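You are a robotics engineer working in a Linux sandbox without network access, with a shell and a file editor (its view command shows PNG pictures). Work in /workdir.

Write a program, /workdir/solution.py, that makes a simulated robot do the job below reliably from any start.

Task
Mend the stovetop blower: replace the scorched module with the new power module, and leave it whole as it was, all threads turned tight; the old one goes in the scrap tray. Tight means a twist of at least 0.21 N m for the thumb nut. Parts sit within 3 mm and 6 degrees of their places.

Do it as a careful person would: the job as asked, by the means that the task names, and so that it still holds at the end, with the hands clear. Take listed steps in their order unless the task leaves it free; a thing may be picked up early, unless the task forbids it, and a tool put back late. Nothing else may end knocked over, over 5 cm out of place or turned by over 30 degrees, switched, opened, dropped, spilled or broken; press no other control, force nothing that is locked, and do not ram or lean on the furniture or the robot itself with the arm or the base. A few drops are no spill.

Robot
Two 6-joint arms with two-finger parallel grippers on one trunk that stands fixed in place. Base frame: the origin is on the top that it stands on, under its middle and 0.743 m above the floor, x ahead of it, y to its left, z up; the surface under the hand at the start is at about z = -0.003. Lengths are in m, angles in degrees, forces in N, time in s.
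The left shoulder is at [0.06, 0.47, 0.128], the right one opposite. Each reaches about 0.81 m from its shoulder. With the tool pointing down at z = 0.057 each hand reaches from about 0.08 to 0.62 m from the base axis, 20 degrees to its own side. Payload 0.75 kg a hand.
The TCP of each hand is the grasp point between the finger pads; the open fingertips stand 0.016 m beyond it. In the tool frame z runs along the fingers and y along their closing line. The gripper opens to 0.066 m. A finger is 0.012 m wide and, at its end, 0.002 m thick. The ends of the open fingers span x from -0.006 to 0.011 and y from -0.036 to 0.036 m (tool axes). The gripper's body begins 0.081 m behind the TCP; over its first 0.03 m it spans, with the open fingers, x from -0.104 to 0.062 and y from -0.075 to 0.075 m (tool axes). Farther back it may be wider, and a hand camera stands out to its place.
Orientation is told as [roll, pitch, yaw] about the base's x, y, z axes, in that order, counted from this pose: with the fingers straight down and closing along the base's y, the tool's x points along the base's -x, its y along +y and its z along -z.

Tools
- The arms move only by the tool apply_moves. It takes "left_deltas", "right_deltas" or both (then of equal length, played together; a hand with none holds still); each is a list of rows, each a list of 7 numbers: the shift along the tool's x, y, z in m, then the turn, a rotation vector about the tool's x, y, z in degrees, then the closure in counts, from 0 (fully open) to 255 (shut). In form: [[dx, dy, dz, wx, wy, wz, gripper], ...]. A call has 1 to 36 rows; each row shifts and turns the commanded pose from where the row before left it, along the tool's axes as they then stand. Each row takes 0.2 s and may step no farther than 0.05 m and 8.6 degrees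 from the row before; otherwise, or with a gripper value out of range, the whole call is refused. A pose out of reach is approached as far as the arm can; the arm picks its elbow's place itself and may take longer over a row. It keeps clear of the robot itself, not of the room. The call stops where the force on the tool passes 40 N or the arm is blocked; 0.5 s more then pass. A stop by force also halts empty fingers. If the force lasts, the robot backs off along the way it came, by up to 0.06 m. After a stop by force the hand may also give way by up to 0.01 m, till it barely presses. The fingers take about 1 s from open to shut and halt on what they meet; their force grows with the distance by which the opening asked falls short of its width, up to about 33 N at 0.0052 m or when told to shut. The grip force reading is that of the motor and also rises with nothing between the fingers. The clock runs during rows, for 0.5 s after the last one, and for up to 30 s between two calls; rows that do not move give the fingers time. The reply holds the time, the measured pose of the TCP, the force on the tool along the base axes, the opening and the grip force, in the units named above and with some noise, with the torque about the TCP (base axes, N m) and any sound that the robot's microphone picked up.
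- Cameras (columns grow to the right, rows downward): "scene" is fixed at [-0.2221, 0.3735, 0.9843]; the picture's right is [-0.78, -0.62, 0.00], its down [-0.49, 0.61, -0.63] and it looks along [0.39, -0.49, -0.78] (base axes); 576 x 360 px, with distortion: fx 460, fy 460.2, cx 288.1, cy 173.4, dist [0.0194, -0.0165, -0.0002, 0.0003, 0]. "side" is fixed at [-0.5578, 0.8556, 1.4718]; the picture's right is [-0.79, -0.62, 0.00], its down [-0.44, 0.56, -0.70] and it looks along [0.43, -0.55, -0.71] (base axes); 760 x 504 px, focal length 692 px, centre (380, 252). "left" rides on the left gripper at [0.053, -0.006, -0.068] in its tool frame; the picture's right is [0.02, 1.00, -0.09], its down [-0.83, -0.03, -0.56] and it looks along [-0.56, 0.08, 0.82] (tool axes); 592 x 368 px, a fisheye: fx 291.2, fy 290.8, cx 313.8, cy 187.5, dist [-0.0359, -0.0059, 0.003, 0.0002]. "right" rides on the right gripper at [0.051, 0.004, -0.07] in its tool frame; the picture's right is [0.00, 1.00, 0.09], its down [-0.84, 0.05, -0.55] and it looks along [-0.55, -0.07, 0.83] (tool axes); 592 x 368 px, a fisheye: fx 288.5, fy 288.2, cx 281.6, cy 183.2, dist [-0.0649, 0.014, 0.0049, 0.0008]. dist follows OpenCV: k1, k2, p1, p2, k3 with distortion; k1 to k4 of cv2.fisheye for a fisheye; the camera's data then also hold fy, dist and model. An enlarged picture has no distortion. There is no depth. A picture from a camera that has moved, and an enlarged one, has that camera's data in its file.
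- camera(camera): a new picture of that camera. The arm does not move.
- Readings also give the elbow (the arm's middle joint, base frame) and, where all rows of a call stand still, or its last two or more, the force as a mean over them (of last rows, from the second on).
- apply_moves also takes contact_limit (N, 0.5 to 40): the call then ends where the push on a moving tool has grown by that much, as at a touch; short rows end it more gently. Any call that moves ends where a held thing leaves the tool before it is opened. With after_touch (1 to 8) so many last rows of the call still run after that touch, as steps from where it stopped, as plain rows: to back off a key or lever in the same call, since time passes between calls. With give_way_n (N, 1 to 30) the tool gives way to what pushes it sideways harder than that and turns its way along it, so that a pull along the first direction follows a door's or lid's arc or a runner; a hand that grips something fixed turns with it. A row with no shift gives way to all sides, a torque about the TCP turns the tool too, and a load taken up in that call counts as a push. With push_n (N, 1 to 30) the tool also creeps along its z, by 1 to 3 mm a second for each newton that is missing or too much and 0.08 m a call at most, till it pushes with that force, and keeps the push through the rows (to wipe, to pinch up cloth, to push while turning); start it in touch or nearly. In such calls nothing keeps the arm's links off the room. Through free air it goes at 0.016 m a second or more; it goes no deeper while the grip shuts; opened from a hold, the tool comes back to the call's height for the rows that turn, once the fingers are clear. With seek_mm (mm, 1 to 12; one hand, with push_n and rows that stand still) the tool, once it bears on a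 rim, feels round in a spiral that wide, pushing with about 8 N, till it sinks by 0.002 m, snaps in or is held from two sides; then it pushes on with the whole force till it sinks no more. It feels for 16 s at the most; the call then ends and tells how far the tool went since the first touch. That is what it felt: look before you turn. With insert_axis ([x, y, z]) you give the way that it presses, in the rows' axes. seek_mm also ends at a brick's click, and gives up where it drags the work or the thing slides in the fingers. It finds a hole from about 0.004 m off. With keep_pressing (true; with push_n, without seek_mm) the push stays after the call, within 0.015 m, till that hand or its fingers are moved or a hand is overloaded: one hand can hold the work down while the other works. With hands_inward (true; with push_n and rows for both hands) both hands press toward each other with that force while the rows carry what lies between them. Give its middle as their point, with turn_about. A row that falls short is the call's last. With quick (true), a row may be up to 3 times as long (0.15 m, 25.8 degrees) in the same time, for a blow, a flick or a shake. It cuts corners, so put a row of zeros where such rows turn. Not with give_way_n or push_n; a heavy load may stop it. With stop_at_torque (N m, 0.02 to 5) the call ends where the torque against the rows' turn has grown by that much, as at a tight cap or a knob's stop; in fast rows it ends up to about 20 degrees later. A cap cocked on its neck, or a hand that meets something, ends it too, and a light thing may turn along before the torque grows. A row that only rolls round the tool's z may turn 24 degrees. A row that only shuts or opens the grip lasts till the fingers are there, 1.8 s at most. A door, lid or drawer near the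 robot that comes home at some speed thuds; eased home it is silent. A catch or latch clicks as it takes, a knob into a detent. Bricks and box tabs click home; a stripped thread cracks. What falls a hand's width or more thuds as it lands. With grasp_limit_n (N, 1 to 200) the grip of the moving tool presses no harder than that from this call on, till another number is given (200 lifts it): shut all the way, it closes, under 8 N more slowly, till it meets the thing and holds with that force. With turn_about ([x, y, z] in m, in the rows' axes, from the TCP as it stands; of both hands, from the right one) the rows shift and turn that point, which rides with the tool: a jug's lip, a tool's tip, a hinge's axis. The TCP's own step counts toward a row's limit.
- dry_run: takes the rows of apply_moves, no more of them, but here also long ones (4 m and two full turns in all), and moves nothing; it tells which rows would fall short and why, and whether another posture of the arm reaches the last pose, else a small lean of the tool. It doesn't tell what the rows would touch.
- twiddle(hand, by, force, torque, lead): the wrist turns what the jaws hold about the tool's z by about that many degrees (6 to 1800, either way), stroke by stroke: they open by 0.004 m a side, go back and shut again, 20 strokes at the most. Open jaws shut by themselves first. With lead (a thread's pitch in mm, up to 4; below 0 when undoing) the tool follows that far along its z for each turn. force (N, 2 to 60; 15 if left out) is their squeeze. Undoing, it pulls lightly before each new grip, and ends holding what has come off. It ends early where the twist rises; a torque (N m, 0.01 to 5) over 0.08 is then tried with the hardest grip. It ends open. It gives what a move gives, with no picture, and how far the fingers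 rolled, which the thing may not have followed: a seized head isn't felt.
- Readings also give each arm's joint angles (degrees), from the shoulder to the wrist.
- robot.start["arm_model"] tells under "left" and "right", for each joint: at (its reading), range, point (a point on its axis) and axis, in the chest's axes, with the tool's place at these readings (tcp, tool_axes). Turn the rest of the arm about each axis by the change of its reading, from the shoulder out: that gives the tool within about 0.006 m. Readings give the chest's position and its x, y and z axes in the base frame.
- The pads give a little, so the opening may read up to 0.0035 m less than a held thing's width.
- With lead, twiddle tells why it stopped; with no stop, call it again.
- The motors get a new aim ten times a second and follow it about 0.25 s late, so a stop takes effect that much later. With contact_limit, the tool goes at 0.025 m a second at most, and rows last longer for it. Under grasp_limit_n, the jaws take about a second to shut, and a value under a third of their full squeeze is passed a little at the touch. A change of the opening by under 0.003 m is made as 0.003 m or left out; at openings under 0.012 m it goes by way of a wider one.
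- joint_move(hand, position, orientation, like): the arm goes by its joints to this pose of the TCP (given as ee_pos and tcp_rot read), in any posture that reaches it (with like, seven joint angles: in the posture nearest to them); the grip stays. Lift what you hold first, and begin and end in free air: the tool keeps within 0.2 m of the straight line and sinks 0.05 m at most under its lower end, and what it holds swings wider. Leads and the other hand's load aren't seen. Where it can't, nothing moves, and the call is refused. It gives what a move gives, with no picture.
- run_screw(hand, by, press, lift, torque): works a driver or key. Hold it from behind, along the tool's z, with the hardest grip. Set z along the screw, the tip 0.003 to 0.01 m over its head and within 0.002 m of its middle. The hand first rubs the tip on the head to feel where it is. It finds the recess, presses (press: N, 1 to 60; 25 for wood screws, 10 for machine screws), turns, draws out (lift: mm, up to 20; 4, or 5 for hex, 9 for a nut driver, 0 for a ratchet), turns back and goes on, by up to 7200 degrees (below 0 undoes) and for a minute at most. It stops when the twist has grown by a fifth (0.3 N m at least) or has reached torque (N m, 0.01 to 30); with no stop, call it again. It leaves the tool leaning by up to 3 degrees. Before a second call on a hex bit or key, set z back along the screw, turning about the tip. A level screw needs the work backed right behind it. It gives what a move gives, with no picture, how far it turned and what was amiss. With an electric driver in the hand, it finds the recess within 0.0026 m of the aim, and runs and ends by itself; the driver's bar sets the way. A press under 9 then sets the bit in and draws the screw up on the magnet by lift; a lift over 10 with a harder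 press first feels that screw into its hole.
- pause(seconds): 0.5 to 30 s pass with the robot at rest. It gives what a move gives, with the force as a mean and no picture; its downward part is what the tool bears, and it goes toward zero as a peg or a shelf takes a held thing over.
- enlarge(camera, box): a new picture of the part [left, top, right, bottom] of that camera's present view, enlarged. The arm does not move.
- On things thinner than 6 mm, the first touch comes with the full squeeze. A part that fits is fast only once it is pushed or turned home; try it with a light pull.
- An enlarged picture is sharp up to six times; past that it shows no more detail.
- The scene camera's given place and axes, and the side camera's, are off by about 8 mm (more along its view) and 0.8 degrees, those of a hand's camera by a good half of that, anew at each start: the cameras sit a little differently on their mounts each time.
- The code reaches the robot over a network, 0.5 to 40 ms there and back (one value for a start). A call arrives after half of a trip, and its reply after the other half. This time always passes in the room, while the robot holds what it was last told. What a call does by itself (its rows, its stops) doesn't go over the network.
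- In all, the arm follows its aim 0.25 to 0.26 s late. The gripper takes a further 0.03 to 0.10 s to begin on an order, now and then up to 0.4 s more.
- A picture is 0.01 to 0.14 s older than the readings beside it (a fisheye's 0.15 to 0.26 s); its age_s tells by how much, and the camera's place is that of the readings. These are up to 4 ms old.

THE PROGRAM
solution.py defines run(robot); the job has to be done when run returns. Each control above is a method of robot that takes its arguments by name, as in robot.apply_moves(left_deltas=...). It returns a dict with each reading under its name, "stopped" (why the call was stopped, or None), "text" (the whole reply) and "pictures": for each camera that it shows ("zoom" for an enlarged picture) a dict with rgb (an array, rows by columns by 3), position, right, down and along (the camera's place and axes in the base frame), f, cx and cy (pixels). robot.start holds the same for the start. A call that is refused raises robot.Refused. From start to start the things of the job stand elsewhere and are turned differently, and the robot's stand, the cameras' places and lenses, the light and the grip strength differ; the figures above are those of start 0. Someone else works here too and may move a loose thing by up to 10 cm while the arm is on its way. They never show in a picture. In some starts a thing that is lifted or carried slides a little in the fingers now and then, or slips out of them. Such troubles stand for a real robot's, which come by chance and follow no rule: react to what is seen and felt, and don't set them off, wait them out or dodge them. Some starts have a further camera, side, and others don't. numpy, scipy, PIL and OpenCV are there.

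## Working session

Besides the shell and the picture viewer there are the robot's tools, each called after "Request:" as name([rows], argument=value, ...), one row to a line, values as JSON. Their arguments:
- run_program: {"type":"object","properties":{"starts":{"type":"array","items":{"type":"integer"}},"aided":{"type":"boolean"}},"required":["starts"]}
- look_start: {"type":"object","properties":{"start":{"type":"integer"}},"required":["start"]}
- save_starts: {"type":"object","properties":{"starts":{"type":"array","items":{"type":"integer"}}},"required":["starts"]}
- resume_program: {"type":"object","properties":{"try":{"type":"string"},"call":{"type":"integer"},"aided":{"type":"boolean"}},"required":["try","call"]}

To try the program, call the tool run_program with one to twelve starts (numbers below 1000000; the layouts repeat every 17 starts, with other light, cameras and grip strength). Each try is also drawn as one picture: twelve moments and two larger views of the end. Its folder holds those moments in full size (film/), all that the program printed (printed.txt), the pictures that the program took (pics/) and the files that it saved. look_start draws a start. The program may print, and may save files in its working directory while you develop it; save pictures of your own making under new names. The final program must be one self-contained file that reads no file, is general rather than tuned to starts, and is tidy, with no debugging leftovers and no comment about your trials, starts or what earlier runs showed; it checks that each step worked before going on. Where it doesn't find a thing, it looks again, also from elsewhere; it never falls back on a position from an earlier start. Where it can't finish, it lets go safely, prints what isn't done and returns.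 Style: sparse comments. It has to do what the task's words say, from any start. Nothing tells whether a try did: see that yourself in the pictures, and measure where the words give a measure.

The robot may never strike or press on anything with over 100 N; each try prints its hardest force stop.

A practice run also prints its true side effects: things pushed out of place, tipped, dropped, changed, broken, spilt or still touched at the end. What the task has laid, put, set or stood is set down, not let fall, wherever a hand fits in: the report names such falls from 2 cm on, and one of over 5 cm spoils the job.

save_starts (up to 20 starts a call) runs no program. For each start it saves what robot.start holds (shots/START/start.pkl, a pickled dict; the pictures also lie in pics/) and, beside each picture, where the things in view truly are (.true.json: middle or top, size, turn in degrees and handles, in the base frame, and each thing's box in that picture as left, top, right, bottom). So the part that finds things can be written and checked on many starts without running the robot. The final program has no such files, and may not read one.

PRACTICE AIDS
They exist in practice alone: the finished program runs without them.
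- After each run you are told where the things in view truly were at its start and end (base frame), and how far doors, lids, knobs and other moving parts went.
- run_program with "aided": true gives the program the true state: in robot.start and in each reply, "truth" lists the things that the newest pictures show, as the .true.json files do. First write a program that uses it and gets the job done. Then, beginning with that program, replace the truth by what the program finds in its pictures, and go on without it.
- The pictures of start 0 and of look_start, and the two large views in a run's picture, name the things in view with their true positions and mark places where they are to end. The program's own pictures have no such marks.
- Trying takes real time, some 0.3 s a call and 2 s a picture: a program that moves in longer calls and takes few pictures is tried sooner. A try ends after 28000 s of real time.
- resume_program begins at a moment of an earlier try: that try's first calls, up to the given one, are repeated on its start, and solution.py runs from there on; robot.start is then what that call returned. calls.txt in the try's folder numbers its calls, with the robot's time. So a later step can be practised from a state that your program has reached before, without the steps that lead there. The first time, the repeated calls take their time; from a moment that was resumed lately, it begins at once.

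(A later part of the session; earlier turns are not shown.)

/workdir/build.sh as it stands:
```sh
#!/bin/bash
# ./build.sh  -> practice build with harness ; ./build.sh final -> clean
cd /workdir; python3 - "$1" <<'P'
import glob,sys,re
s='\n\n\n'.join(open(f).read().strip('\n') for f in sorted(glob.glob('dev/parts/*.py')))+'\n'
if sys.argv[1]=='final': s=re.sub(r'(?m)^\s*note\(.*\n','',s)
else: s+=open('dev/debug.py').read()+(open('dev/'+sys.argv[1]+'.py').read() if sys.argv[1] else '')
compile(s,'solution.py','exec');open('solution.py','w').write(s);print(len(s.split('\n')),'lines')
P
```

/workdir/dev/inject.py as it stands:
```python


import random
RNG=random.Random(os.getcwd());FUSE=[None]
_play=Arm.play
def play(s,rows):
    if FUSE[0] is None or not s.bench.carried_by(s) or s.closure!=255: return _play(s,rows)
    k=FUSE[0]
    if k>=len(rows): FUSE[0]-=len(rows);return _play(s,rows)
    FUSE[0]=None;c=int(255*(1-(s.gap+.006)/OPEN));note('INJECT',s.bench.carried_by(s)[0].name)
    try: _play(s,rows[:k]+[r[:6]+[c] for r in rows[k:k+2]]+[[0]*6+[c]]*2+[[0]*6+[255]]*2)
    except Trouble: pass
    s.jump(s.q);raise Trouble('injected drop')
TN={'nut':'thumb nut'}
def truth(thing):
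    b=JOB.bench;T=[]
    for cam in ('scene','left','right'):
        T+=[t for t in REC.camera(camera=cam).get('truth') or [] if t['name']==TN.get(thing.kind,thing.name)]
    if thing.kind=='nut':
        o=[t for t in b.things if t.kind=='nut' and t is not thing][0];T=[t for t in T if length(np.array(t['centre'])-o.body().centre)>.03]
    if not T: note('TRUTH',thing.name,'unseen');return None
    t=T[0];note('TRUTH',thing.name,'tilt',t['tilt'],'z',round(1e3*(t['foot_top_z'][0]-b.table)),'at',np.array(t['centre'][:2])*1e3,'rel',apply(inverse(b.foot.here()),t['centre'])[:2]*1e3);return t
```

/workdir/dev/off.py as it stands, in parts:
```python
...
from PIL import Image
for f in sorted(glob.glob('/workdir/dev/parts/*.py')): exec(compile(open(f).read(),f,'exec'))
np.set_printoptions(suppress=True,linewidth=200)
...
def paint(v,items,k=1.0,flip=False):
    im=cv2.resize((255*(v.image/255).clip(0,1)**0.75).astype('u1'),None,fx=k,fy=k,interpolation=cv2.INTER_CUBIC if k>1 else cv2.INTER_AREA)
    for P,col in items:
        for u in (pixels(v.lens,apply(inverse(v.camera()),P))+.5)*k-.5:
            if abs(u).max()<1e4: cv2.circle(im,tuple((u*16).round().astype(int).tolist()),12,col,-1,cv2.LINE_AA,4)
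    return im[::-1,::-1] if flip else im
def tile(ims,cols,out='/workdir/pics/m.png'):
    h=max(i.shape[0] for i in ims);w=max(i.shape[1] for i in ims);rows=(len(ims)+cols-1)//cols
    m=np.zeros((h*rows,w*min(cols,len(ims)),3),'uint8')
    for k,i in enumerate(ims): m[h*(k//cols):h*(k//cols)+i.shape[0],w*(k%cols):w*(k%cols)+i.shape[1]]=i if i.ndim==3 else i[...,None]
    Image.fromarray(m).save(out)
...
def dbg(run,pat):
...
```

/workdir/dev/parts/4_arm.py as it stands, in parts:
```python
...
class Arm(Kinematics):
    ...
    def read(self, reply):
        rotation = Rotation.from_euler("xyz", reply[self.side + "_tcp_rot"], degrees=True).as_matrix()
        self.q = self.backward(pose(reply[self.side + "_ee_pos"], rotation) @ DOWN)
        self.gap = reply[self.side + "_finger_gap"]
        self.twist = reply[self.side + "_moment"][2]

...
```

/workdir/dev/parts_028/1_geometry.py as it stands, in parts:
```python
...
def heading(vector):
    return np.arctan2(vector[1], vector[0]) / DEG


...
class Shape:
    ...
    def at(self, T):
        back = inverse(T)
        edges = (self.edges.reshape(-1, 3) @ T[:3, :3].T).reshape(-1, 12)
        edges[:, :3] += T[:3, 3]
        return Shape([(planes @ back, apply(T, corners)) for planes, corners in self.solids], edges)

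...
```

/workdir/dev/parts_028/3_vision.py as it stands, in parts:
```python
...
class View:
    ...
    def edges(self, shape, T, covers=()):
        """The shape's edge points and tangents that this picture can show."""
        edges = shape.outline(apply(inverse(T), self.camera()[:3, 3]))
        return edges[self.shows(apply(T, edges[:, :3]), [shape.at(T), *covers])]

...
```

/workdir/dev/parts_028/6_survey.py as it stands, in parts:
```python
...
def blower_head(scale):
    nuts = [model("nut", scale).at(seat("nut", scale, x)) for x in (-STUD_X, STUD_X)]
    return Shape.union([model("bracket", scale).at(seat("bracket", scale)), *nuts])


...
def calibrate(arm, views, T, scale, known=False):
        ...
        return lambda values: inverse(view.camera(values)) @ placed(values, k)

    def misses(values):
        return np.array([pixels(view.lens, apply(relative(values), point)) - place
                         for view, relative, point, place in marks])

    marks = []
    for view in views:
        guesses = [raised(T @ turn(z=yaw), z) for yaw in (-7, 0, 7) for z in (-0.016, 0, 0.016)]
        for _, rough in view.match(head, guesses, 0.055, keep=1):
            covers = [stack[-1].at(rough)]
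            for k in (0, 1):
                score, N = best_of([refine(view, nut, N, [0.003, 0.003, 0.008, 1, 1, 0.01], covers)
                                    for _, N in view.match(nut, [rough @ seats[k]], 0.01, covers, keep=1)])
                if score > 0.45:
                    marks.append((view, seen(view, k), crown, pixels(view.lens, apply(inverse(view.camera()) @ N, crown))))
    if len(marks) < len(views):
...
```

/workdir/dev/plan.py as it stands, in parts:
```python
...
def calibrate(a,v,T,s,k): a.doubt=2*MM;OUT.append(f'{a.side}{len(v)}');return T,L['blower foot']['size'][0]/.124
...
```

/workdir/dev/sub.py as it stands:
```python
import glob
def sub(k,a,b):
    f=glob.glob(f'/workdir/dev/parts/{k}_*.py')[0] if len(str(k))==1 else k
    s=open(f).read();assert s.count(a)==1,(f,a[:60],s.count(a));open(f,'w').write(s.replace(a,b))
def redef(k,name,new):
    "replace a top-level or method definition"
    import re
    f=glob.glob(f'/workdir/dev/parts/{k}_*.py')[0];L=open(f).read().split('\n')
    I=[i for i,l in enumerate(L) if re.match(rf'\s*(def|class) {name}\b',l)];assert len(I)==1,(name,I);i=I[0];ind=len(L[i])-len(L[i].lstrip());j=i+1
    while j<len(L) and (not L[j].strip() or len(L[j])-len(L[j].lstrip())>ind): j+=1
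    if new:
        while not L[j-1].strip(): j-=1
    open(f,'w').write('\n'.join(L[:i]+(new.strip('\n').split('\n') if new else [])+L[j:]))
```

Request:
run_program(starts=[0,1,2,4,5,6,8,9,10,12], aided=true)

```text
start 0: the program ran to its end; ended at 982 s after 399 calls; force stops 1, the hardest at 50 N; side effects: sf nut1 on the floor; picture: runs/030_start0/film.png
truly, at the start (base frame, m): blower foot middle [0.129, 0.068, 0.077], turned -10.0 degrees; power module middle [0.099, -0.051, 0.003], turned -172.0 degrees; heat sink middle [0.129, 0.068, 0.117], turned -10.0 degrees; motor bracket middle [0.126, 0.055, 0.156], turned -10.0 degrees; propeller middle [0.121, 0.025, 0.162], turned -10.0 degrees; thumb nut middle [0.078, 0.077, 0.152], turned -10.0 degrees; thumb nut middle [0.179, 0.059, 0.153], turned 65.0 degrees; scorched module middle [0.129, 0.068, 0.083], turned -10.0 degrees; scrap top [0.069, -0.234, 0.0], turned 6.0 degrees; leaflet middle [0.449, 0.2, 0.136], turned -81.0 degrees
truly, at the end (base frame, m): blower foot middle [0.13, 0.072, 0.077], turned -10.0 degrees; power module middle [0.087, -0.066, 0.003], turned -100.0 degrees; copper plate middle [0.13, 0.071, 0.093], turned -10.0 degrees; heat sink middle [0.131, 0.072, 0.117], turned -11.0 degrees; motor bracket middle [0.097, -0.14, 0.038], turned -35.0 degrees; propeller middle [0.085, -0.145, 0.01], turned -35.0 degrees; thumb nut middle [-0.871, 1.465, -0.731], turned -176.0 degrees; thumb nut middle [0.022, 0.273, 0.004], turned 96.0 degrees; scorched module middle [0.13, 0.072, 0.083], turned -10.0 degrees; scrap top [0.065, -0.262, 0.0], turned -2.0 degrees; leaflet middle [0.449, 0.2, 0.136], turned -81.0 degrees; scrap tray middle [0.065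, -0.262, 0.009], turned -2.0 degrees
done 399 798

start 1: the program ran to its end; ended at 1286 s after 516 calls; force stops 0; side effects: sf module is still touched; picture: runs/030_start1/film.png
truly, at the start (base frame, m): blower foot middle [0.257, -0.101, 0.076], turned -91.0 degrees; power module middle [0.273, 0.095, -0.001], turned 111.0 degrees; copper plate middle [0.257, -0.101, 0.093], turned -91.0 degrees; heat sink middle [0.257, -0.101, 0.117], turned -91.0 degrees; motor bracket middle [0.243, -0.101, 0.158], turned -91.0 degrees; propeller middle [0.212, -0.1, 0.164], turned -91.0 degrees; thumb nut middle [0.259, -0.048, 0.155], turned -61.0 degrees; thumb nut middle [0.256, -0.154, 0.154], turned -91.0 degrees; scrap top [0.218, -0.299, -0.004], turned -89.0 degrees; leaflet middle [0.481, 0.306, 0.118], turned -78.0 degrees; scrap tray middle [0.218, -0.299, 0.004], turned -89.0 degrees
truly, at the end (base frame, m): blower foot middle [0.257, -0.049, 0.076], turned -121.0 degrees; power module middle [0.283, 0.39, 0.338], turned 70.0 degrees; copper plate middle [0.257, -0.049, 0.093], turned -121.0 degrees; heat sink middle [0.257, -0.05, 0.117], turned -121.0 degrees; motor bracket middle [0.245, -0.042, 0.158], turned -121.0 degrees; propeller middle [0.217, -0.026, 0.164], turned -121.0 degrees; thumb nut middle [0.062, -0.345, 0.0], turned -80.0 degrees; thumb nut middle [0.361, -0.118, 0.0], turned -84.0 degrees; scorched module middle [0.257, -0.049, 0.082], turned -121.0 degrees; scrap top [0.218, -0.299, -0.004], turned -89.0 degrees; leaflet middle [0.481, 0.306, 0.118], turned -78.0 degrees; scrap tray middle [0.218, -0.299, 0.004], turned -89.0 degrees
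FAILED at 516 safe power module AttributeError("'Worker' object has no attribute 'shape'")

start 2: the program ran to its end; ended at 1336 s after 585 calls; force stops 0; side effects: sf motor on the floor; sf module is still touched; picture: runs/030_start2/film.png
truly, at the start (base frame, m): blower foot middle [0.135, -0.053, 0.081], turned -68.0 degrees; power module middle [0.151, 0.073, 0.002], turned -180.0 degrees; copper plate middle [0.135, -0.053, 0.097], turned -68.0 degrees; heat sink middle [0.135, -0.053, 0.122], turned -68.0 degrees; motor bracket middle [0.122, -0.058, 0.164], turned -68.0 degrees; propeller middle [0.092, -0.07, 0.17], turned -68.0 degrees; thumb nut middle [0.115, -0.003, 0.161], turned -135.0 degrees; thumb nut middle [0.155, -0.104, 0.162], turned 54.0 degrees; scorched module middle [0.135, -0.053, 0.087], turned -68.0 degrees; scrap top [0.136, -0.288, 0.0], turned -87.0 degrees; leaflet middle [0.446, 0.212, 0.12], turned -99.0 degrees; scrap tray middle [0.136, -0.288, 0.008], turned -87.0 degrees
truly, at the end (base frame, m): blower foot middle [0.13, -0.062, 0.081], turned -64.0 degrees; power module middle [0.28, 0.382, 0.343], turned 69.0 degrees; copper plate middle [0.129, -0.063, 0.097], turned -64.0 degrees; heat sink middle [0.13, -0.063, 0.122], turned -64.0 degrees; motor bracket middle [-1.223, -0.63, -0.713], turned -112.0 degrees; propeller middle [-1.217, -0.632, -0.681], turned -112.0 degrees; thumb nut middle [0.343, -0.283, 0.004], turned 53.0 degrees; thumb nut middle [0.159, -0.15, 0.009], turned -58.0 degrees; scorched module middle [0.13, -0.063, 0.087], turned -64.0 degrees; scrap top [0.136, -0.288, 0.0], turned -87.0 degrees; leaflet middle [0.446, 0.212, 0.12], turned -99.0 degrees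; scrap tray middle [0.136, -0.288, 0.008], turned -87.0 degrees
Trying again: the blower isn't seen clearly
Trying again: the blower isn't seen clearly
Trying again: the blower isn't seen clearly
FAILED at 585 safe power module AttributeError("'Worker' object has no attribute 'shape'")

start 4: the program ran to its end; ended at 1242 s after 504 calls; force stops 0; side effects: none; picture: runs/030_start4/film.png
truly, at the start (base frame, m): blower foot middle [0.185, -0.064, 0.073], turned -92.0 degrees; power module middle [-0.004, -0.181, -0.002], turned -175.0 degrees; copper plate middle [0.185, -0.064, 0.089], turned -92.0 degrees; heat sink middle [0.185, -0.064, 0.113], turned -92.0 degrees; motor bracket middle [0.172, -0.064, 0.153], turned -92.0 degrees; propeller middle [0.141, -0.063, 0.159], turned -92.0 degrees; thumb nut middle [0.187, -0.012, 0.15], turned -33.0 degrees; thumb nut middle [0.183, -0.116, 0.151], turned 156.0 degrees; scorched module middle [0.185, -0.064, 0.079], turned -92.0 degrees; scrap top [0.191, -0.242, -0.004], turned -104.0 degrees; leaflet middle [0.386, 0.395, 0.132], turned -106.0 degrees; scrap tray middle [0.191, -0.242, 0.004], turned -104.0 degrees
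truly, at the end (base frame, m): 
FAILED at 504 safe power module AttributeError("'Worker' object has no attribute 'shape'")

start 5: the program ran to its end; ended at 923 s after 404 calls; force stops 0; side effects: sf burnt is still touched; sf plate is still touched; picture: runs/030_start5/film.png
truly, at the start (base frame, m): blower foot middle [0.2, 0.204, 0.074], turned -121.0 degrees; power module middle [0.098, -0.159, -0.001], turned -124.0 degrees; copper plate middle [0.2, 0.204, 0.09], turned -121.0 degrees; heat sink middle [0.2, 0.204, 0.114], turned -121.0 degrees; motor bracket middle [0.188, 0.211, 0.153], turned -121.0 degrees; propeller middle [0.162, 0.227, 0.159], turned -121.0 degrees; thumb nut middle [0.226, 0.249, 0.151], turned -158.0 degrees; thumb nut middle [0.173, 0.16, 0.151], turned -180.0 degrees; scrap top [0.155, -0.021, -0.003], turned -62.0 degrees; leaflet middle [0.447, 0.245, 0.127], turned -97.0 degrees
truly, at the end (base frame, m): blower foot middle [0.196, 0.205, 0.074], turned -120.0 degrees; power module middle [0.098, -0.159, -0.001], turned -124.0 degrees; copper plate middle [0.228, 0.357, 0.115], turned 150.0 degrees; heat sink middle [0.35, 0.102, 0.025], turned -92.0 degrees; motor bracket middle [0.029, 0.166, 0.027], turned -43.0 degrees; propeller middle [0.016, 0.153, 0.053], turned -44.0 degrees; thumb nut middle [0.019, 0.143, 0.005], turned -135.0 degrees; thumb nut middle [0.091, 0.133, 0.005], turned 67.0 degrees; scorched module middle [0.227, 0.358, 0.105], turned 150.0 degrees; scrap top [0.155, -0.021, -0.003], turned -62.0 degrees; leaflet middle [0.467, 0.243, 0.127], turned -92.0 degrees; scrap tray middle [0.155, -0.021, 0.005], turned -62.0 degrees
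done 404 755

start 6: the program ran to its end; ended at 1081 s after 447 calls; force stops 0; side effects: sf nut2 is still touched; picture: runs/030_start6/film.png
truly, at the start (base frame, m): blower foot middle [0.285, 0.029, 0.07], turned -86.0 degrees; power module middle [0.08, 0.072, 0.0], turned 7.0 degrees; copper plate middle [0.285, 0.029, 0.086], turned -86.0 degrees; heat sink middle [0.285, 0.029, 0.108], turned -86.0 degrees; motor bracket middle [0.273, 0.028, 0.146], turned -86.0 degrees; propeller middle [0.244, 0.026, 0.151], turned -86.0 degrees; thumb nut middle [0.282, 0.078, 0.142], turned -86.0 degrees; thumb nut middle [0.289, -0.02, 0.143], turned -161.0 degrees; scorched module middle [0.285, 0.029, 0.076], turned -86.0 degrees; scrap top [0.147, -0.274, -0.002], turned -79.0 degrees; leaflet middle [0.462, 0.165, 0.121], turned -95.0 degrees; scrap tray middle [0.147, -0.274, 0.006], turned -79.0 degrees
truly, at the end (base frame, m): blower foot middle [0.287, 0.008, 0.07], turned -68.0 degrees; power module middle [0.08, 0.072, 0.0], turned 7.0 degrees; copper plate middle [0.287, 0.008, 0.086], turned -68.0 degrees; heat sink middle [0.287, 0.008, 0.108], turned -68.0 degrees; motor bracket middle [0.276, 0.002, 0.146], turned -67.0 degrees; propeller middle [0.143, 0.021, 0.006], turned -81.0 degrees; thumb nut middle [0.427, 0.433, 0.001], turned 46.0 degrees; thumb nut middle [0.267, -0.028, 0.265], turned 87.0 degrees; scorched module middle [0.287, 0.008, 0.076], turned -68.0 degrees; scrap top [0.147, -0.274, -0.002], turned -79.0 degrees; leaflet middle [0.462, 0.165, 0.121], turned -95.0 degrees; scrap tray middle [0.147, -0.274, 0.006], turned -79.0 degrees
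done 447 1049

start 8: the program ran to its end; ended at 946 s after 419 calls; force stops 0; side effects: sf prop is still touched; sf motor is still touched; picture: runs/030_start8/film.png
truly, at the start (base frame, m): blower foot middle [0.132, 0.002, 0.068], turned -72.0 degrees; power module middle [0.04, -0.147, -0.004], turned -155.0 degrees; copper plate middle [0.132, 0.002, 0.084], turned -72.0 degrees; heat sink middle [0.132, 0.002, 0.107], turned -72.0 degrees; motor bracket middle [0.12, -0.002, 0.145], turned -72.0 degrees; propeller middle [0.092, -0.012, 0.15], turned -72.0 degrees; thumb nut middle [0.117, 0.049, 0.141], turned 54.0 degrees; thumb nut middle [0.148, -0.046, 0.142], turned 105.0 degrees; scorched module middle [0.132, 0.002, 0.074], turned -72.0 degrees; scrap top [0.22, -0.119, -0.006], turned 24.0 degrees; leaflet middle [0.362, 0.297, 0.133], turned -78.0 degrees; scrap tray middle [0.22, -0.119, 0.002], turned 24.0 degrees
truly, at the end (base frame, m): blower foot middle [0.125, 0.0, 0.068], turned -67.0 degrees; power module middle [0.125, -0.002, 0.131], turned 113.0 degrees; copper plate middle [0.125, 0.0, 0.084], turned -67.0 degrees; heat sink middle [0.125, 0.0, 0.107], turned -67.0 degrees; motor bracket middle [0.071, -0.05, 0.027], turned -82.0 degrees; propeller middle [0.058, -0.053, 0.054], turned -82.0 degrees; thumb nut middle [0.022, 0.242, -0.002], turned 113.0 degrees; thumb nut middle [0.191, -0.223, -0.002], turned 65.0 degrees; scorched module middle [0.125, 0.0, 0.074], turned -67.0 degrees; scrap top [0.22, -0.119, -0.006], turned 24.0 degrees; leaflet middle [0.362, 0.297, 0.133], turned -78.0 degrees; scrap tray middle [0.22, -0.119, 0.002], turned 24.0 degrees
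FAILED at 419 safe power module AttributeError("'Worker' object has no attribute 'shape'")

start 9: the program ran to its end; ended at 1155 s after 507 calls; force stops 0; side effects: sf nut2 on the floor; picture: runs/030_start9/film.png
truly, at the start (base frame, m): blower foot middle [0.136, -0.013, 0.077], turned -100.0 degrees; power module middle [0.043, -0.113, 0.002], turned -159.0 degrees; copper plate middle [0.136, -0.013, 0.093], turned -100.0 degrees; heat sink middle [0.136, -0.013, 0.117], turned -100.0 degrees; motor bracket middle [0.123, -0.01, 0.157], turned -100.0 degrees; propeller middle [0.093, -0.005, 0.163], turned -100.0 degrees; thumb nut middle [0.146, 0.038, 0.155], turned -116.0 degrees; thumb nut middle [0.127, -0.064, 0.153], turned -100.0 degrees; scorched module middle [0.136, -0.013, 0.083], turned -100.0 degrees; scrap top [0.222, -0.257, 0.0], turned -89.0 degrees; leaflet middle [0.326, 0.369, 0.12], turned -76.0 degrees; scrap tray middle [0.222, -0.257, 0.008], turned -89.0 degrees
truly, at the end (base frame, m): blower foot middle [0.136, -0.011, 0.077], turned -101.0 degrees; power module middle [0.137, -0.01, 0.143], turned 77.0 degrees; copper plate middle [0.135, -0.01, 0.093], turned -101.0 degrees; heat sink middle [0.136, -0.011, 0.117], turned -102.0 degrees; motor bracket middle [0.059, -0.239, 0.03], turned 144.0 degrees; propeller middle [0.07, -0.224, 0.055], turned 144.0 degrees; thumb nut middle [0.012, -0.258, 0.004], turned 57.0 degrees; thumb nut middle [-0.141, 0.749, -0.732], turned 117.0 degrees; scorched module middle [0.135, -0.01, 0.083], turned -101.0 degrees; scrap top [0.222, -0.257, 0.0], turned -89.0 degrees; leaflet middle [0.326, 0.369, 0.12], turned -76.0 degrees; scrap tray middle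 [0.222, -0.257, 0.008], turned -89.0 degrees
FAILED at 507 safe power module AttributeError("'Worker' object has no attribute 'shape'")

start 10: the program ran to its end; ended at 886 s after 397 calls; force stops 0; side effects: none; picture: runs/030_start10/film.png
truly, at the start (base frame, m): blower foot middle [0.131, 0.097, 0.071], turned -32.0 degrees; power module middle [0.106, -0.274, 0.004], turned 159.0 degrees; copper plate middle [0.131, 0.097, 0.085], turned -32.0 degrees; heat sink middle [0.131, 0.097, 0.107], turned -32.0 degrees; motor bracket middle [0.125, 0.087, 0.142], turned -32.0 degrees; propeller middle [0.11, 0.063, 0.147], turned -32.0 degrees; thumb nut middle [0.092, 0.122, 0.14], turned 25.0 degrees; thumb nut middle [0.17, 0.072, 0.14], turned -42.0 degrees; scorched module middle [0.131, 0.097, 0.076], turned -32.0 degrees; scrap top [0.254, -0.13, 0.002], turned 128.0 degrees; leaflet middle [0.421, 0.205, 0.123], turned -103.0 degrees
truly, at the end (base frame, m): blower foot middle [0.129, 0.102, 0.071], turned -34.0 degrees; power module middle [0.106, -0.274, 0.004], turned 159.0 degrees; copper plate middle [0.129, 0.103, 0.085], turned -34.0 degrees; heat sink middle [0.129, 0.103, 0.107], turned -34.0 degrees; motor bracket middle [0.112, -0.133, 0.025], turned -142.0 degrees; propeller middle [0.115, -0.137, 0.053], turned -142.0 degrees; thumb nut middle [0.156, 0.405, 0.01], turned 121.0 degrees; thumb nut middle [0.303, 0.279, 0.005], turned -75.0 degrees; scorched module middle [0.129, 0.103, 0.076], turned -34.0 degrees; scrap top [0.254, -0.13, 0.002], turned 128.0 degrees; scrap tray middle [0.254, -0.13, 0.01], turned 128.0 degrees; leaflet middle [0.421, 0.205, 0.123], turned -103.0 degrees
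done 397 715

start 12: the program ran to its end; ended at 965 s after 432 calls; force stops 0; side effects: sf nut2 on the floor; picture: runs/030_start12/film.png
truly, at the start (base frame, m): blower foot middle [0.092, -0.126, 0.072], turned -137.0 degrees; power module middle [0.207, -0.093, 0.004], turned -137.0 degrees; copper plate middle [0.092, -0.126, 0.087], turned -137.0 degrees; heat sink middle [0.092, -0.126, 0.108], turned -137.0 degrees; motor bracket middle [0.084, -0.117, 0.144], turned -137.0 degrees; propeller middle [0.064, -0.097, 0.15], turned -137.0 degrees; thumb nut middle [0.126, -0.094, 0.141], turned -137.0 degrees; thumb nut middle [0.058, -0.159, 0.141], turned 100.0 degrees; scorched module middle [0.092, -0.126, 0.077], turned -137.0 degrees; scrap top [0.237, -0.335, 0.003], turned -92.0 degrees; leaflet middle [0.39, 0.294, 0.133], turned -91.0 degrees; scrap tray middle [0.237, -0.335, 0.011], turned -92.0 degrees
truly, at the end (base frame, m): blower foot middle [0.095, -0.128, 0.072], turned -134.0 degrees; power module middle [0.09, -0.13, 0.132], turned -134.0 degrees; copper plate middle [0.095, -0.128, 0.087], turned -134.0 degrees; heat sink middle [0.095, -0.128, 0.108], turned -134.0 degrees; motor bracket middle [0.021, -0.103, 0.034], turned -171.0 degrees; propeller middle [0.016, -0.084, 0.055], turned -171.0 degrees; thumb nut middle [0.186, 0.418, 0.006], turned 65.0 degrees; thumb nut middle [-0.969, -1.899, -0.73], turned 124.0 degrees; scorched module middle [0.095, -0.128, 0.077], turned -134.0 degrees; scrap top [0.237, -0.335, 0.003], turned -92.0 degrees; leaflet middle [0.39, 0.294, 0.133], turned -91.0 degrees; scrap tray middle [0.237, -0.335, 0.011], turned -92.0 degrees
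FAILED at 432 safe power module AttributeError("'Worker' object has no attribute 'shape'")
```

```bash
cd /workdir && cat > dr <<'P'
#!/usr/bin/env python3
import glob,re,sys
R={}
for d in sorted(glob.glob('/workdir/runs/'+sys.argv[1])):
    k=d.split('start')[1]
    for l in open(d+'/log.txt'):
        w=l.replace('[',' ').replace(']',' ').split()
        if w[1:2]==['DROP']: h=[round(float(x)) for x in w[-3:]]
        if w[1:2]==['TRUTH']:
            if w[-1]=='unseen': s='FLOOR'
            else: r=[round(float(x)) for x in w[-2:]];s='t%s z%s d%d'%(w[5],w[7],((r[0]-h[0])**2+(r[1]-h[1])**2)**.5)+(' @%d,%d'%tuple(r) if max(map(abs,r))<90 else '')
            R.setdefault(w[3],[]).append((h[2],'%s:%s h%d%s>%s'%(k,w[0],h[2],'(%d,%d)'%tuple(h[:2]) if max(map(abs,h[:2]))<80 else '',s)))
for k,v in R.items(): print(k,len(v),' | '.join(x[1] for x in sorted(v)))
P
chmod +x dr; ./dr '030_*'; grep -h "AGAIN\|GAVE" runs/030_*/log.txt | grep -v inject | cut -d' ' -f2- | cut -c1-70 | sort | uniq -c; tail -8 runs/030_start12/log.txt; grep "blower\|marks" runs/030_start2/log.txt | head -8
```

```text
bracket 1 9:362 h128>t48 z0 d5
      1 AGAIN a pose was out of reach
      1 AGAIN stopped in row 6 (left hand): the force on the tool passed its l
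      1 AGAIN stopped in row 9 (right hand): the held thing left the tool; the
      4 AGAIN the blower can't be found
      3 AGAIN the blower isn't seen clearly
      1 AGAIN the copper plate doesn't stay in place
      4 AGAIN the fingers missed the copper plate
      4 AGAIN the fingers missed the scorched module
      2 AGAIN the hand can't get at the motor bracket
      4 AGAIN the hand can't get at the power module
      2 AGAIN the hand can't get at the scorched module
     11 AGAIN the hand doesn't fit where it has to go
      1 AGAIN the second nut isn't seen in its seat
      8 GAVE UP the hand doesn't fit where it has to go
      3 GAVE UP the motor bracket can't be found
  File "solution.py", line 980, in candidates
    shape, rest, found = assembly(bench, thing)[0], lying(bench, thing), []
                         ~~~~~~~~^^^^^^^^^^^^^^
  File "solution.py", line 912, in assembly
    return Shape.union([thing.shape] + [part.shape.at(part.local) for part in parts]), bench.bodies([thing, *parts])
                        ^^^^^^^^^^^
AttributeError: 'Worker' object has no attribute 'shape'

26 blower 0.22 [130.1 4.7 155.0]
29 blower 0.48 [152.0 -102.0 155.0]
51 AGAIN the blower isn't seen clearly
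77 blower 0.00 [106.4 9.8 155.0]
80 blower 0.46 [151.5 -102.0 155.0]
102 AGAIN the blower isn't seen clearly
128 blower 0.02 [130.7 5.2 155.0]
131 blower 0.42 [152.2 -102.3 155.0]
```

```bash
cd /workdir && grep -h -A3 "INJECT" runs/030_start12/log.txt | grep -v moved | cut -c1-150 | head -14; grep -c TRUTH runs/030_*/log.txt | tr '\n' ' '; grep -h TRUTH runs/030_*/log.txt | head -5
```

```text
runs/030_start0/log.txt:0 runs/030_start1/log.txt:0 runs/030_start10/log.txt:0 runs/030_start12/log.txt:0 runs/030_start2/log.txt:0 runs/030_start4/log.txt:0 runs/030_start5/log.txt:0 runs/030_start6/log.txt:0 runs/030_start8/log.txt:0 runs/030_start9/log.txt:1 362 TRUTH motor bracket tilt 48 z 0 at [59.0 -239.0] rel [238.5 -28.9]
```

```bash
cd /workdir && ./lg 030_start12 140 330 | grep -v "off centre\|misfit\|look\|touch" | cut -c1-110 | head -40
```

```text
161 pull True 4.24 .35
173 grip first nut 9.60
183 closed first nut -.15 [-.6 -.9 -.8 .2 0 -.3]
198 grip first nut 9.60
205 closed first nut -.45 [-.3 -.9 .9 .4 -.2 .1]
210 ===== safe second nut 485 393
211 stroke room 80 40.00 [90.7 -6.6 111.7 -.6 73.4 5.0]
261 pull True 3.99 .08
273 grip second nut 9.48
279 closed second nut -.15 [-.6 -.2 -.8 0 .1 .2]
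294 grip second nut 9.48
305 closed second nut -.65 [-.6 -2.0 -1.1 0 -.3 .3]
310 ===== safe motor bracket 720 605
311 grip motor bracket 15.00
318 closed motor bracket -1.17 [-.5 -.1 -.6 0 -.3 .1]
322 !! None ['heard: thud, thud, thud']
```

```bash
cd /workdir && sed -i 's/^TN={/Arm.play=play\nTN={/' dev/inject.py dev/x2.py && cd dev && cat > t4.py <<'P'
exec(open('off.py').read())
ims=[]
for n,J,(V,a) in list(dbg('030_start2','*_calib'))[:1]:
    print(n,len(V),(a[0][:3,3]*1e3).round(),heading(a[0][:2,0]))
    h=blower_head(1).at(a[0])
    ims+=[paint(v,[(h.edges[::3,:3],(0,255,0))],.42) for v in V]
tile(ims,5)
for n,J,(V,a) in dbg('030_start2','*_calib'): print(n,len(V),(a[0][:3,3]*1e3).round(),heading(a[0][:2,0]))
P
python3 t4.py; grep " blower 0\|marks\|calibrated\|tuned" ../runs/030_start2/log.txt | head -14 | cut -c1-140
```

```text
2:0051_calib 10 [127. -53.  -5.] -68.77234881136471
2:0051_calib 10 [127. -53.  -5.] -68.77234881136471
2:0102_calib 10 [127. -52.  -5.] -68.36205877057102
2:0153_calib 10 [128. -54.  -5.] -68.36205877057102
2:0204_calib 10 [127. -53.  -5.] -68.36205877057101
2:0225_calib 10 [135. -52.  -5.] -67.87106310615366
26 blower 0.22 [130.1 4.7 155.0]
29 blower 0.48 [152.0 -102.0 155.0]
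77 blower 0.00 [106.4 9.8 155.0]
80 blower 0.46 [151.5 -102.0 155.0]
128 blower 0.02 [130.7 5.2 155.0]
131 blower 0.42 [152.2 -102.3 155.0]
179 blower 0.00 [106.6 10.4 155.0]
182 blower 0.45 [152.7 -101.6 155.0]
204 marks [0.7 0.2 2.0 0.8 0.3 0.4 0.4 1.0 0.5 1.2]
204 calibrated 0.91 [-0.1 0.0 -0.0 0.4 0.7 0.1 -0.2 0.2 0.1 -0.9 0.1 0.1 -0.1 2.3 0.7 -0.3 -0.0 0.3 0.0 0.0 0.0 1.7 0.4 1.9]
204 tuned [135.0 -51.9 -4.9] -67.87 108.48
225 marks [0.4 0.3 0.5 0.4 0.3 1.2 0.7 1.0 1.1 0.4 0.8 0.4 0.5 0.5 0.2 0.3 0.7 0.7 0.6 0.3]
225 calibrated 0.49 [-0.5 -0.3 -0.1 0.5 -0.9 -0.3 0.2 0.0 1.3 -0.3 -1.1 -0.6 -0.3 0.2 -0.4 -0.5 -0.4 0.0 0.0 0.0 -0.0 -0.0 0.4 2.0]
233 look blower 0.64 [0.3 0.3 -0.3 0.0 -0.1 0.0]
```

View /workdir/pics/m.png

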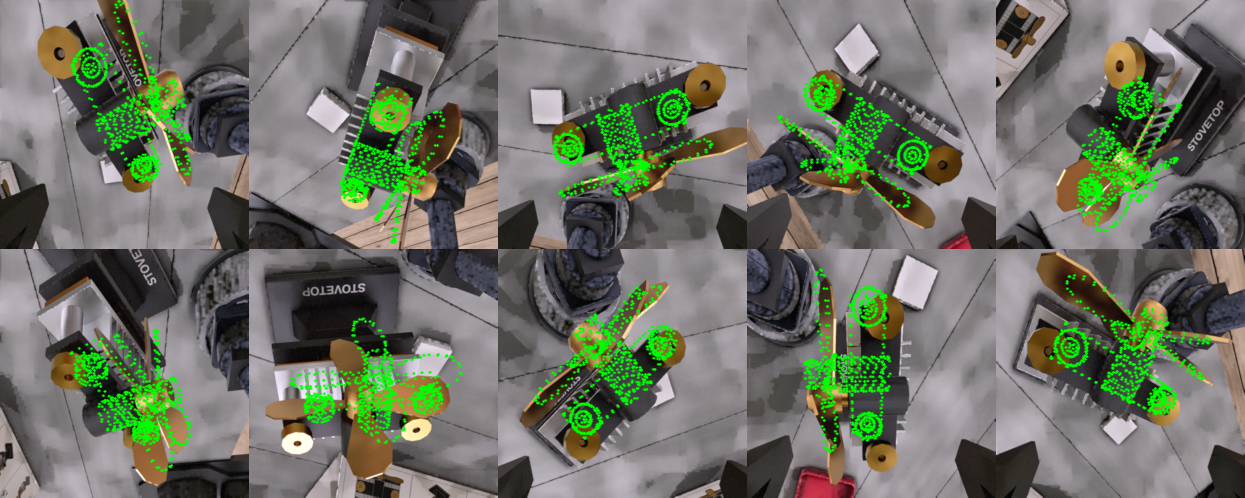

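```bash
cd /workdir && echo "old:" $(grep -h " marks " runs/0{27,29,30}_*/log.txt | awk '{print NF-2}' | sort -n | uniq -c | awk '{printf "%sx%s ",$2,$1}'); python3 - <<'P'
import sys;sys.path.insert(0,'/workdir/dev')
from sub import *
sub(6,"for z in (-0.016, 0, 0.016)]","for z in np.linspace(-0.04, 0.04, 7)]")
P
cd dev; cat > t5.py <<'P'
exec(open('off.py').read())
def note(*a,**k):
    if a[0]=='marks': print('%d/%d(%d)'%(len(a[1]),2*len(V),(a[1]>3).sum()),end=' ',flush=True)
for run in sys.argv[1:]:
  for n,J,(V,a) in dbg(run,'*_calib'):
    print(n.split(':')[0],end=':')
    try: calibrate(V[0].arm,V,*a)
    except Trouble: print('FAIL',end=' ')
P
export OMP_NUM_THREADS=1 OPENBLAS_NUM_THREADS=1; (timeout 550 python3 t5.py '030_*' > /tmp/a.txt 2>&1 &  timeout 550 python3 t5.py '029_*' > /tmp/b.txt 2>&1; wait); cat /tmp/a.txt; echo; cat /tmp/b.txt
```

```text
old: 10x1 12x2 16x1 17x5 18x12 19x10 20x29
0:19/20(0) 0:19/20(0) 1:20/20(0) 1:20/20(0) 10:20/20(0) 10:18/18(0) 12:20/20(2) 12:18/20(0) 2:18/20(0) 2:19/20(0) 2:18/20(0) 2:18/20(0) 2:19/20(0) 4:20/20(0) 4:19/20(0) 5:17/18(0) 5:18/18(0) 6:20/20(0) 6:20/20(0) 8:20/20(0) 8:19/20(0) 9:19/20(0) 9:20/20(0) 
102:20/20(0) 102:19/20(0) 105:20/20(0) 105:19/20(0) 106:20/20(0) 106:19/20(0) 109:18/18(0) 109:19/20(0) 113:20/20(2) 113:20/20(0) 115:20/20(0) 115:18/18(0) 116:18/18(0) 116:18/18(0) 117:17/20(0) 117:20/20(0) 
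```

```bash
cd /workdir && for f in $(grep -l "doesn't fit where" runs/030_*/log.txt); do echo "## $f"; grep -v moved $f | grep -m1 -B4 "doesn't fit where" | cut -c1-110; done; ./build.sh x2
```

```text
## runs/030_start0/log.txt
336 look motor bracket 0.66 [-0.0 -0.3 0.5 -0.0 -0.5 0.3]
339 look motor bracket 0.56 [1.1 1.4 -0.8 2.5 -2.1 -0.0]
340 ===== safe heat sink 823 688
341 grip heat sink 15.00
341 AGAIN the hand doesn't fit where it has to go
## runs/030_start1/log.txt
345 look motor bracket 0.57 [-0.3 1.8 0.0 0.8 0.5 -0.3]
347 look motor bracket 0.56 [-0.4 0.1 0.2 0.1 0.1 0.1]
348 ===== safe heat sink 838 736
349 grip heat sink 15.00
349 AGAIN the hand doesn't fit where it has to go
## runs/030_start10/log.txt
363 look motor bracket 0.61 [-0.3 1.1 0.7 0.1 -0.3 -0.4]
366 look motor bracket 0.59 [0.5 0.4 -0.1 0.2 -0.0 0.1]
367 ===== safe heat sink 835 682
368 grip heat sink 15.00
368 AGAIN the hand doesn't fit where it has to go
## runs/030_start12/log.txt
369 look motor bracket 0.60 [-0.2 -0.0 0.4 1.4 0.6 -0.1]
372 look motor bracket 0.52 [0.3 -0.5 -0.0 -0.3 0.0 0.1]
373 ===== safe heat sink 848 709
374 grip heat sink 15.00
374 AGAIN the hand doesn't fit where it has to go
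## runs/030_start2/log.txt
524 look motor bracket 0.58 [0.4 0.3 0.4 0.4 0.0 -0.2]
525 ===== safe heat sink 1202 937
526 !! None ['heard: thud, thud, thud']
526 grip heat sink 15.00
526 AGAIN the hand doesn't fit where it has to go
## runs/030_start4/log.txt
341 look motor bracket 0.63 [0.2 1.0 0.5 0.3 -0.9 -0.1]
344 look motor bracket 0.58 [-0.0 0.7 -0.1 0.1 -0.2 -0.0]
345 ===== safe heat sink 830 749
346 grip heat sink 15.00
346 AGAIN the hand doesn't fit where it has to go
## runs/030_start5/log.txt
308 AGAIN the hand can't get at the motor bracket
313 confirm first nut 0.28 [-18.8 188.3 -5.6]
315 confirm first nut 0.08 [10.2 135.9 -5.3]
317 confirm first nut 0.43 [-13.5 181.1 -5.2]
321 GAVE UP the hand doesn't fit where it has to go
## runs/030_start6/log.txt
360 look motor bracket 0.56 [-0.5 1.0 -0.3 0.2 -0.4 -0.1]
362 look motor bracket 0.56 [-0.7 -0.2 0.2 -0.0 -0.2 0.0]
363 ===== safe heat sink 861 800
364 grip heat sink 15.00
364 AGAIN the hand doesn't fit where it has to go
## runs/030_start8/log.txt
357 look motor bracket 0.59 [0.4 0.5 0.8 -0.1 -0.2 -0.2]
360 look motor bracket 0.58 [-0.1 0.1 -0.4 0.1 0.0 0.1]
361 ===== safe heat sink 826 720
362 grip heat sink 15.00
362 AGAIN the hand doesn't fit where it has to go
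## runs/030_start9/log.txt
300 AGAIN the second nut isn't seen in its seat
305 confirm first nut 0.00 [130.3 -4.2 -5.1]
307 confirm first nut 0.00 [142.3 12.8 -5.1]
309 confirm first nut 0.00 [126.3 14.8 -5.1]
325 GAVE UP the hand doesn't fit where it has to go
1785 lines
```

Request:
run_program(starts=[0,1,2,4,5,8,10,12], aided=true)

```text
start 0: the program ran to its end; ended at 887 s after 411 calls; force stops 0; side effects: none; picture: runs/031_start0/film.png
truly, at the start (base frame, m): blower foot middle [0.129, 0.068, 0.077], turned -10.0 degrees; power module middle [0.099, -0.051, 0.003], turned -172.0 degrees; heat sink middle [0.129, 0.068, 0.117], turned -10.0 degrees; motor bracket middle [0.126, 0.055, 0.156], turned -10.0 degrees; propeller middle [0.121, 0.025, 0.162], turned -10.0 degrees; thumb nut middle [0.078, 0.077, 0.152], turned -10.0 degrees; thumb nut middle [0.179, 0.059, 0.153], turned 65.0 degrees; scorched module middle [0.129, 0.068, 0.083], turned -10.0 degrees; scrap top [0.069, -0.234, 0.0], turned 6.0 degrees; leaflet middle [0.449, 0.2, 0.136], turned -81.0 degrees
truly, at the end (base frame, m): 
done 411 735

start 1: the program ran to its end; ended at 1146 s after 555 calls; force stops 0; side effects: sf burnt was dropped, not set down; sf sink was dropped, not set down; sf nut2 was dropped, not set down; picture: runs/031_start1/film.png
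truly, at the start (base frame, m): blower foot middle [0.257, -0.101, 0.076], turned -91.0 degrees; power module middle [0.273, 0.095, -0.001], turned 111.0 degrees; copper plate middle [0.257, -0.101, 0.093], turned -91.0 degrees; heat sink middle [0.257, -0.101, 0.117], turned -91.0 degrees; motor bracket middle [0.243, -0.101, 0.158], turned -91.0 degrees; propeller middle [0.212, -0.1, 0.164], turned -91.0 degrees; thumb nut middle [0.259, -0.048, 0.155], turned -61.0 degrees; thumb nut middle [0.256, -0.154, 0.154], turned -91.0 degrees; scrap top [0.218, -0.299, -0.004], turned -89.0 degrees; leaflet middle [0.481, 0.306, 0.118], turned -78.0 degrees; scrap tray middle [0.218, -0.299, 0.004], turned -89.0 degrees
truly, at the end (base frame, m): 
done 555 922

start 2: the program ran to its end; ended at 1062 s after 505 calls; force stops 0; side effects: sf sink was dropped, not set down; sf nut1 was dropped, not set down; sf motor was dropped, not set down; picture: runs/031_start2/film.png
truly, at the start (base frame, m): blower foot middle [0.135, -0.053, 0.081], turned -68.0 degrees; power module middle [0.151, 0.073, 0.002], turned -180.0 degrees; copper plate middle [0.135, -0.053, 0.097], turned -68.0 degrees; heat sink middle [0.135, -0.053, 0.122], turned -68.0 degrees; motor bracket middle [0.122, -0.058, 0.164], turned -68.0 degrees; propeller middle [0.092, -0.07, 0.17], turned -68.0 degrees; thumb nut middle [0.115, -0.003, 0.161], turned -135.0 degrees; thumb nut middle [0.155, -0.104, 0.162], turned 54.0 degrees; scorched module middle [0.135, -0.053, 0.087], turned -68.0 degrees; scrap top [0.136, -0.288, 0.0], turned -87.0 degrees; leaflet middle [0.446, 0.212, 0.12], turned -99.0 degrees; scrap tray middle [0.136, -0.288, 0.008], turned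 -87.0 degrees
truly, at the end (base frame, m): 
done 505 881

start 4: the program ran to its end; ended at 992 s after 440 calls; force stops 2, the hardest at 44 N; side effects: none; picture: runs/031_start4/film.png
truly, at the start (base frame, m): blower foot middle [0.185, -0.064, 0.073], turned -92.0 degrees; power module middle [-0.004, -0.181, -0.002], turned -175.0 degrees; copper plate middle [0.185, -0.064, 0.089], turned -92.0 degrees; heat sink middle [0.185, -0.064, 0.113], turned -92.0 degrees; motor bracket middle [0.172, -0.064, 0.153], turned -92.0 degrees; propeller middle [0.141, -0.063, 0.159], turned -92.0 degrees; thumb nut middle [0.187, -0.012, 0.15], turned -33.0 degrees; thumb nut middle [0.183, -0.116, 0.151], turned 156.0 degrees; scorched module middle [0.185, -0.064, 0.079], turned -92.0 degrees; scrap top [0.191, -0.242, -0.004], turned -104.0 degrees; leaflet middle [0.386, 0.395, 0.132], turned -106.0 degrees; scrap tray middle [0.191, -0.242, 0.004], turned -104.0 degrees
truly, at the end (base frame, m): blower foot middle [0.177, -0.052, 0.073], turned -102.0 degrees; power module middle [0.178, -0.051, 0.18], turned -102.0 degrees; copper plate middle [0.177, -0.052, 0.089], turned -102.0 degrees; heat sink middle [0.177, -0.052, 0.113], turned -102.0 degrees; motor bracket middle [0.163, -0.049, 0.153], turned -101.0 degrees; propeller middle [0.072, -0.081, 0.005], turned 178.0 degrees; thumb nut middle [0.135, 0.028, 0.004], turned -163.0 degrees; thumb nut middle [0.221, -0.14, 0.002], turned 5.0 degrees; scrap top [0.19, -0.247, -0.004], turned -103.0 degrees; leaflet middle [0.386, 0.395, 0.132], turned -106.0 degrees; scrap tray middle [0.19, -0.247, 0.004], turned -103.0 degrees
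done 440 911

start 5: the program ran to its end; ended at 747 s after 334 calls; force stops 0; side effects: none; picture: runs/031_start5/film.png
truly, at the start (base frame, m): blower foot middle [0.2, 0.204, 0.074], turned -121.0 degrees; power module middle [0.098, -0.159, -0.001], turned -124.0 degrees; copper plate middle [0.2, 0.204, 0.09], turned -121.0 degrees; heat sink middle [0.2, 0.204, 0.114], turned -121.0 degrees; motor bracket middle [0.188, 0.211, 0.153], turned -121.0 degrees; propeller middle [0.162, 0.227, 0.159], turned -121.0 degrees; thumb nut middle [0.226, 0.249, 0.151], turned -158.0 degrees; thumb nut middle [0.173, 0.16, 0.151], turned -180.0 degrees; scrap top [0.155, -0.021, -0.003], turned -62.0 degrees; leaflet middle [0.447, 0.245, 0.127], turned -97.0 degrees
truly, at the end (base frame, m): blower foot middle [0.202, 0.209, 0.074], turned -125.0 degrees; power module middle [0.098, -0.159, -0.001], turned -124.0 degrees; copper plate middle [0.202, 0.21, 0.09], turned -126.0 degrees; heat sink middle [0.202, 0.209, 0.114], turned -126.0 degrees; motor bracket middle [0.192, 0.217, 0.153], turned -125.0 degrees; propeller middle [0.167, 0.235, 0.159], turned -125.0 degrees; thumb nut middle [0.153, 0.374, 0.0], turned -142.0 degrees; thumb nut middle [0.229, 0.078, 0.0], turned -23.0 degrees; scorched module middle [0.202, 0.21, 0.08], turned -126.0 degrees; scrap top [0.155, -0.021, -0.003], turned -62.0 degrees; scrap tray middle [0.155, -0.021, 0.005], turned -62.0 degrees
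done 334 591

start 8: the program ran to its end; ended at 1160 s after 576 calls; force stops 0; side effects: sf plate on the floor; sf burnt was dropped, not set down; sf motor was dropped, not set down; sf plate was dropped, not set down; sf sink was dropped, not set down; picture: runs/031_start8/film.png
truly, at the start (base frame, m): blower foot middle [0.132, 0.002, 0.068], turned -72.0 degrees; power module middle [0.04, -0.147, -0.004], turned -155.0 degrees; copper plate middle [0.132, 0.002, 0.084], turned -72.0 degrees; heat sink middle [0.132, 0.002, 0.107], turned -72.0 degrees; motor bracket middle [0.12, -0.002, 0.145], turned -72.0 degrees; propeller middle [0.092, -0.012, 0.15], turned -72.0 degrees; thumb nut middle [0.117, 0.049, 0.141], turned 54.0 degrees; thumb nut middle [0.148, -0.046, 0.142], turned 105.0 degrees; scorched module middle [0.132, 0.002, 0.074], turned -72.0 degrees; scrap top [0.22, -0.119, -0.006], turned 24.0 degrees; leaflet middle [0.362, 0.297, 0.133], turned -78.0 degrees; scrap tray middle [0.22, -0.119, 0.002], turned 24.0 degrees
truly, at the end (base frame, m): blower foot middle [0.124, 0.0, 0.068], turned -70.0 degrees; power module middle [0.116, -0.023, 0.091], turned -70.0 degrees; heat sink middle [-0.01, -0.322, 0.015], turned -132.0 degrees; motor bracket middle [0.152, -0.199, 0.023], turned 11.0 degrees; propeller middle [0.156, -0.217, 0.047], turned 11.0 degrees; thumb nut middle [0.05, 0.054, -0.002], turned 177.0 degrees; thumb nut middle [0.101, -0.148, -0.002], turned 10.0 degrees; scorched module middle [0.314, -0.23, -0.004], turned 126.0 degrees; scrap top [0.219, -0.113, -0.006], turned 21.0 degrees; scrap tray middle [0.219, -0.113, 0.002], turned 21.0 degrees; leaflet middle [0.362, 0.297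, 0.133], turned -78.0 degrees
done 576 883

start 10: the program ran to its end; ended at 1025 s after 511 calls; force stops 0; side effects: sf module is still touched; sf sink is still touched; sf burnt was dropped, not set down; sf motor was dropped, not set down; sf sink was dropped, not set down; sf plate was dropped, not set down; picture: runs/031_start10/film.png
truly, at the start (base frame, m): blower foot middle [0.131, 0.097, 0.071], turned -32.0 degrees; power module middle [0.106, -0.274, 0.004], turned 159.0 degrees; copper plate middle [0.131, 0.097, 0.085], turned -32.0 degrees; heat sink middle [0.131, 0.097, 0.107], turned -32.0 degrees; motor bracket middle [0.125, 0.087, 0.142], turned -32.0 degrees; propeller middle [0.11, 0.063, 0.147], turned -32.0 degrees; thumb nut middle [0.092, 0.122, 0.14], turned 25.0 degrees; thumb nut middle [0.17, 0.072, 0.14], turned -42.0 degrees; scorched module middle [0.131, 0.097, 0.076], turned -32.0 degrees; scrap top [0.254, -0.13, 0.002], turned 128.0 degrees; leaflet middle [0.421, 0.205, 0.123], turned -103.0 degrees
truly, at the end (base frame, m): 
done 511 809

start 12: the program ran to its end; ended at 993 s after 475 calls; force stops 1, the hardest at 47 N; side effects: the hand isn't clear of sf module; picture: runs/031_start12/film.png
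truly, at the start (base frame, m): blower foot middle [0.092, -0.126, 0.072], turned -137.0 degrees; power module middle [0.207, -0.093, 0.004], turned -137.0 degrees; copper plate middle [0.092, -0.126, 0.087], turned -137.0 degrees; heat sink middle [0.092, -0.126, 0.108], turned -137.0 degrees; motor bracket middle [0.084, -0.117, 0.144], turned -137.0 degrees; propeller middle [0.064, -0.097, 0.15], turned -137.0 degrees; thumb nut middle [0.126, -0.094, 0.141], turned -137.0 degrees; thumb nut middle [0.058, -0.159, 0.141], turned 100.0 degrees; scorched module middle [0.092, -0.126, 0.077], turned -137.0 degrees; scrap top [0.237, -0.335, 0.003], turned -92.0 degrees; leaflet middle [0.39, 0.294, 0.133], turned -91.0 degrees; scrap tray middle [0.237, -0.335, 0.011], turned -92.0 degrees
truly, at the end (base frame, m): blower foot middle [0.094, -0.126, 0.072], turned -135.0 degrees; power module middle [0.103, -0.137, 0.132], turned 48.0 degrees; copper plate middle [0.095, -0.127, 0.087], turned -135.0 degrees; heat sink middle [0.095, -0.127, 0.108], turned -135.0 degrees; motor bracket middle [0.18, -0.181, 0.026], turned -76.0 degrees; propeller middle [0.185, -0.18, 0.054], turned -76.0 degrees; thumb nut middle [0.198, -0.206, 0.006], turned 126.0 degrees; thumb nut middle [0.005, -0.241, 0.006], turned 95.0 degrees; scorched module middle [0.095, -0.126, 0.077], turned -136.0 degrees; scrap top [0.237, -0.335, 0.003], turned -92.0 degrees; scrap tray middle [0.237, -0.335, 0.011], turned -92.0 degrees; leaflet middle [0.39, 0.294, 0.133], turned -91.0 degrees
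done 475 779
```

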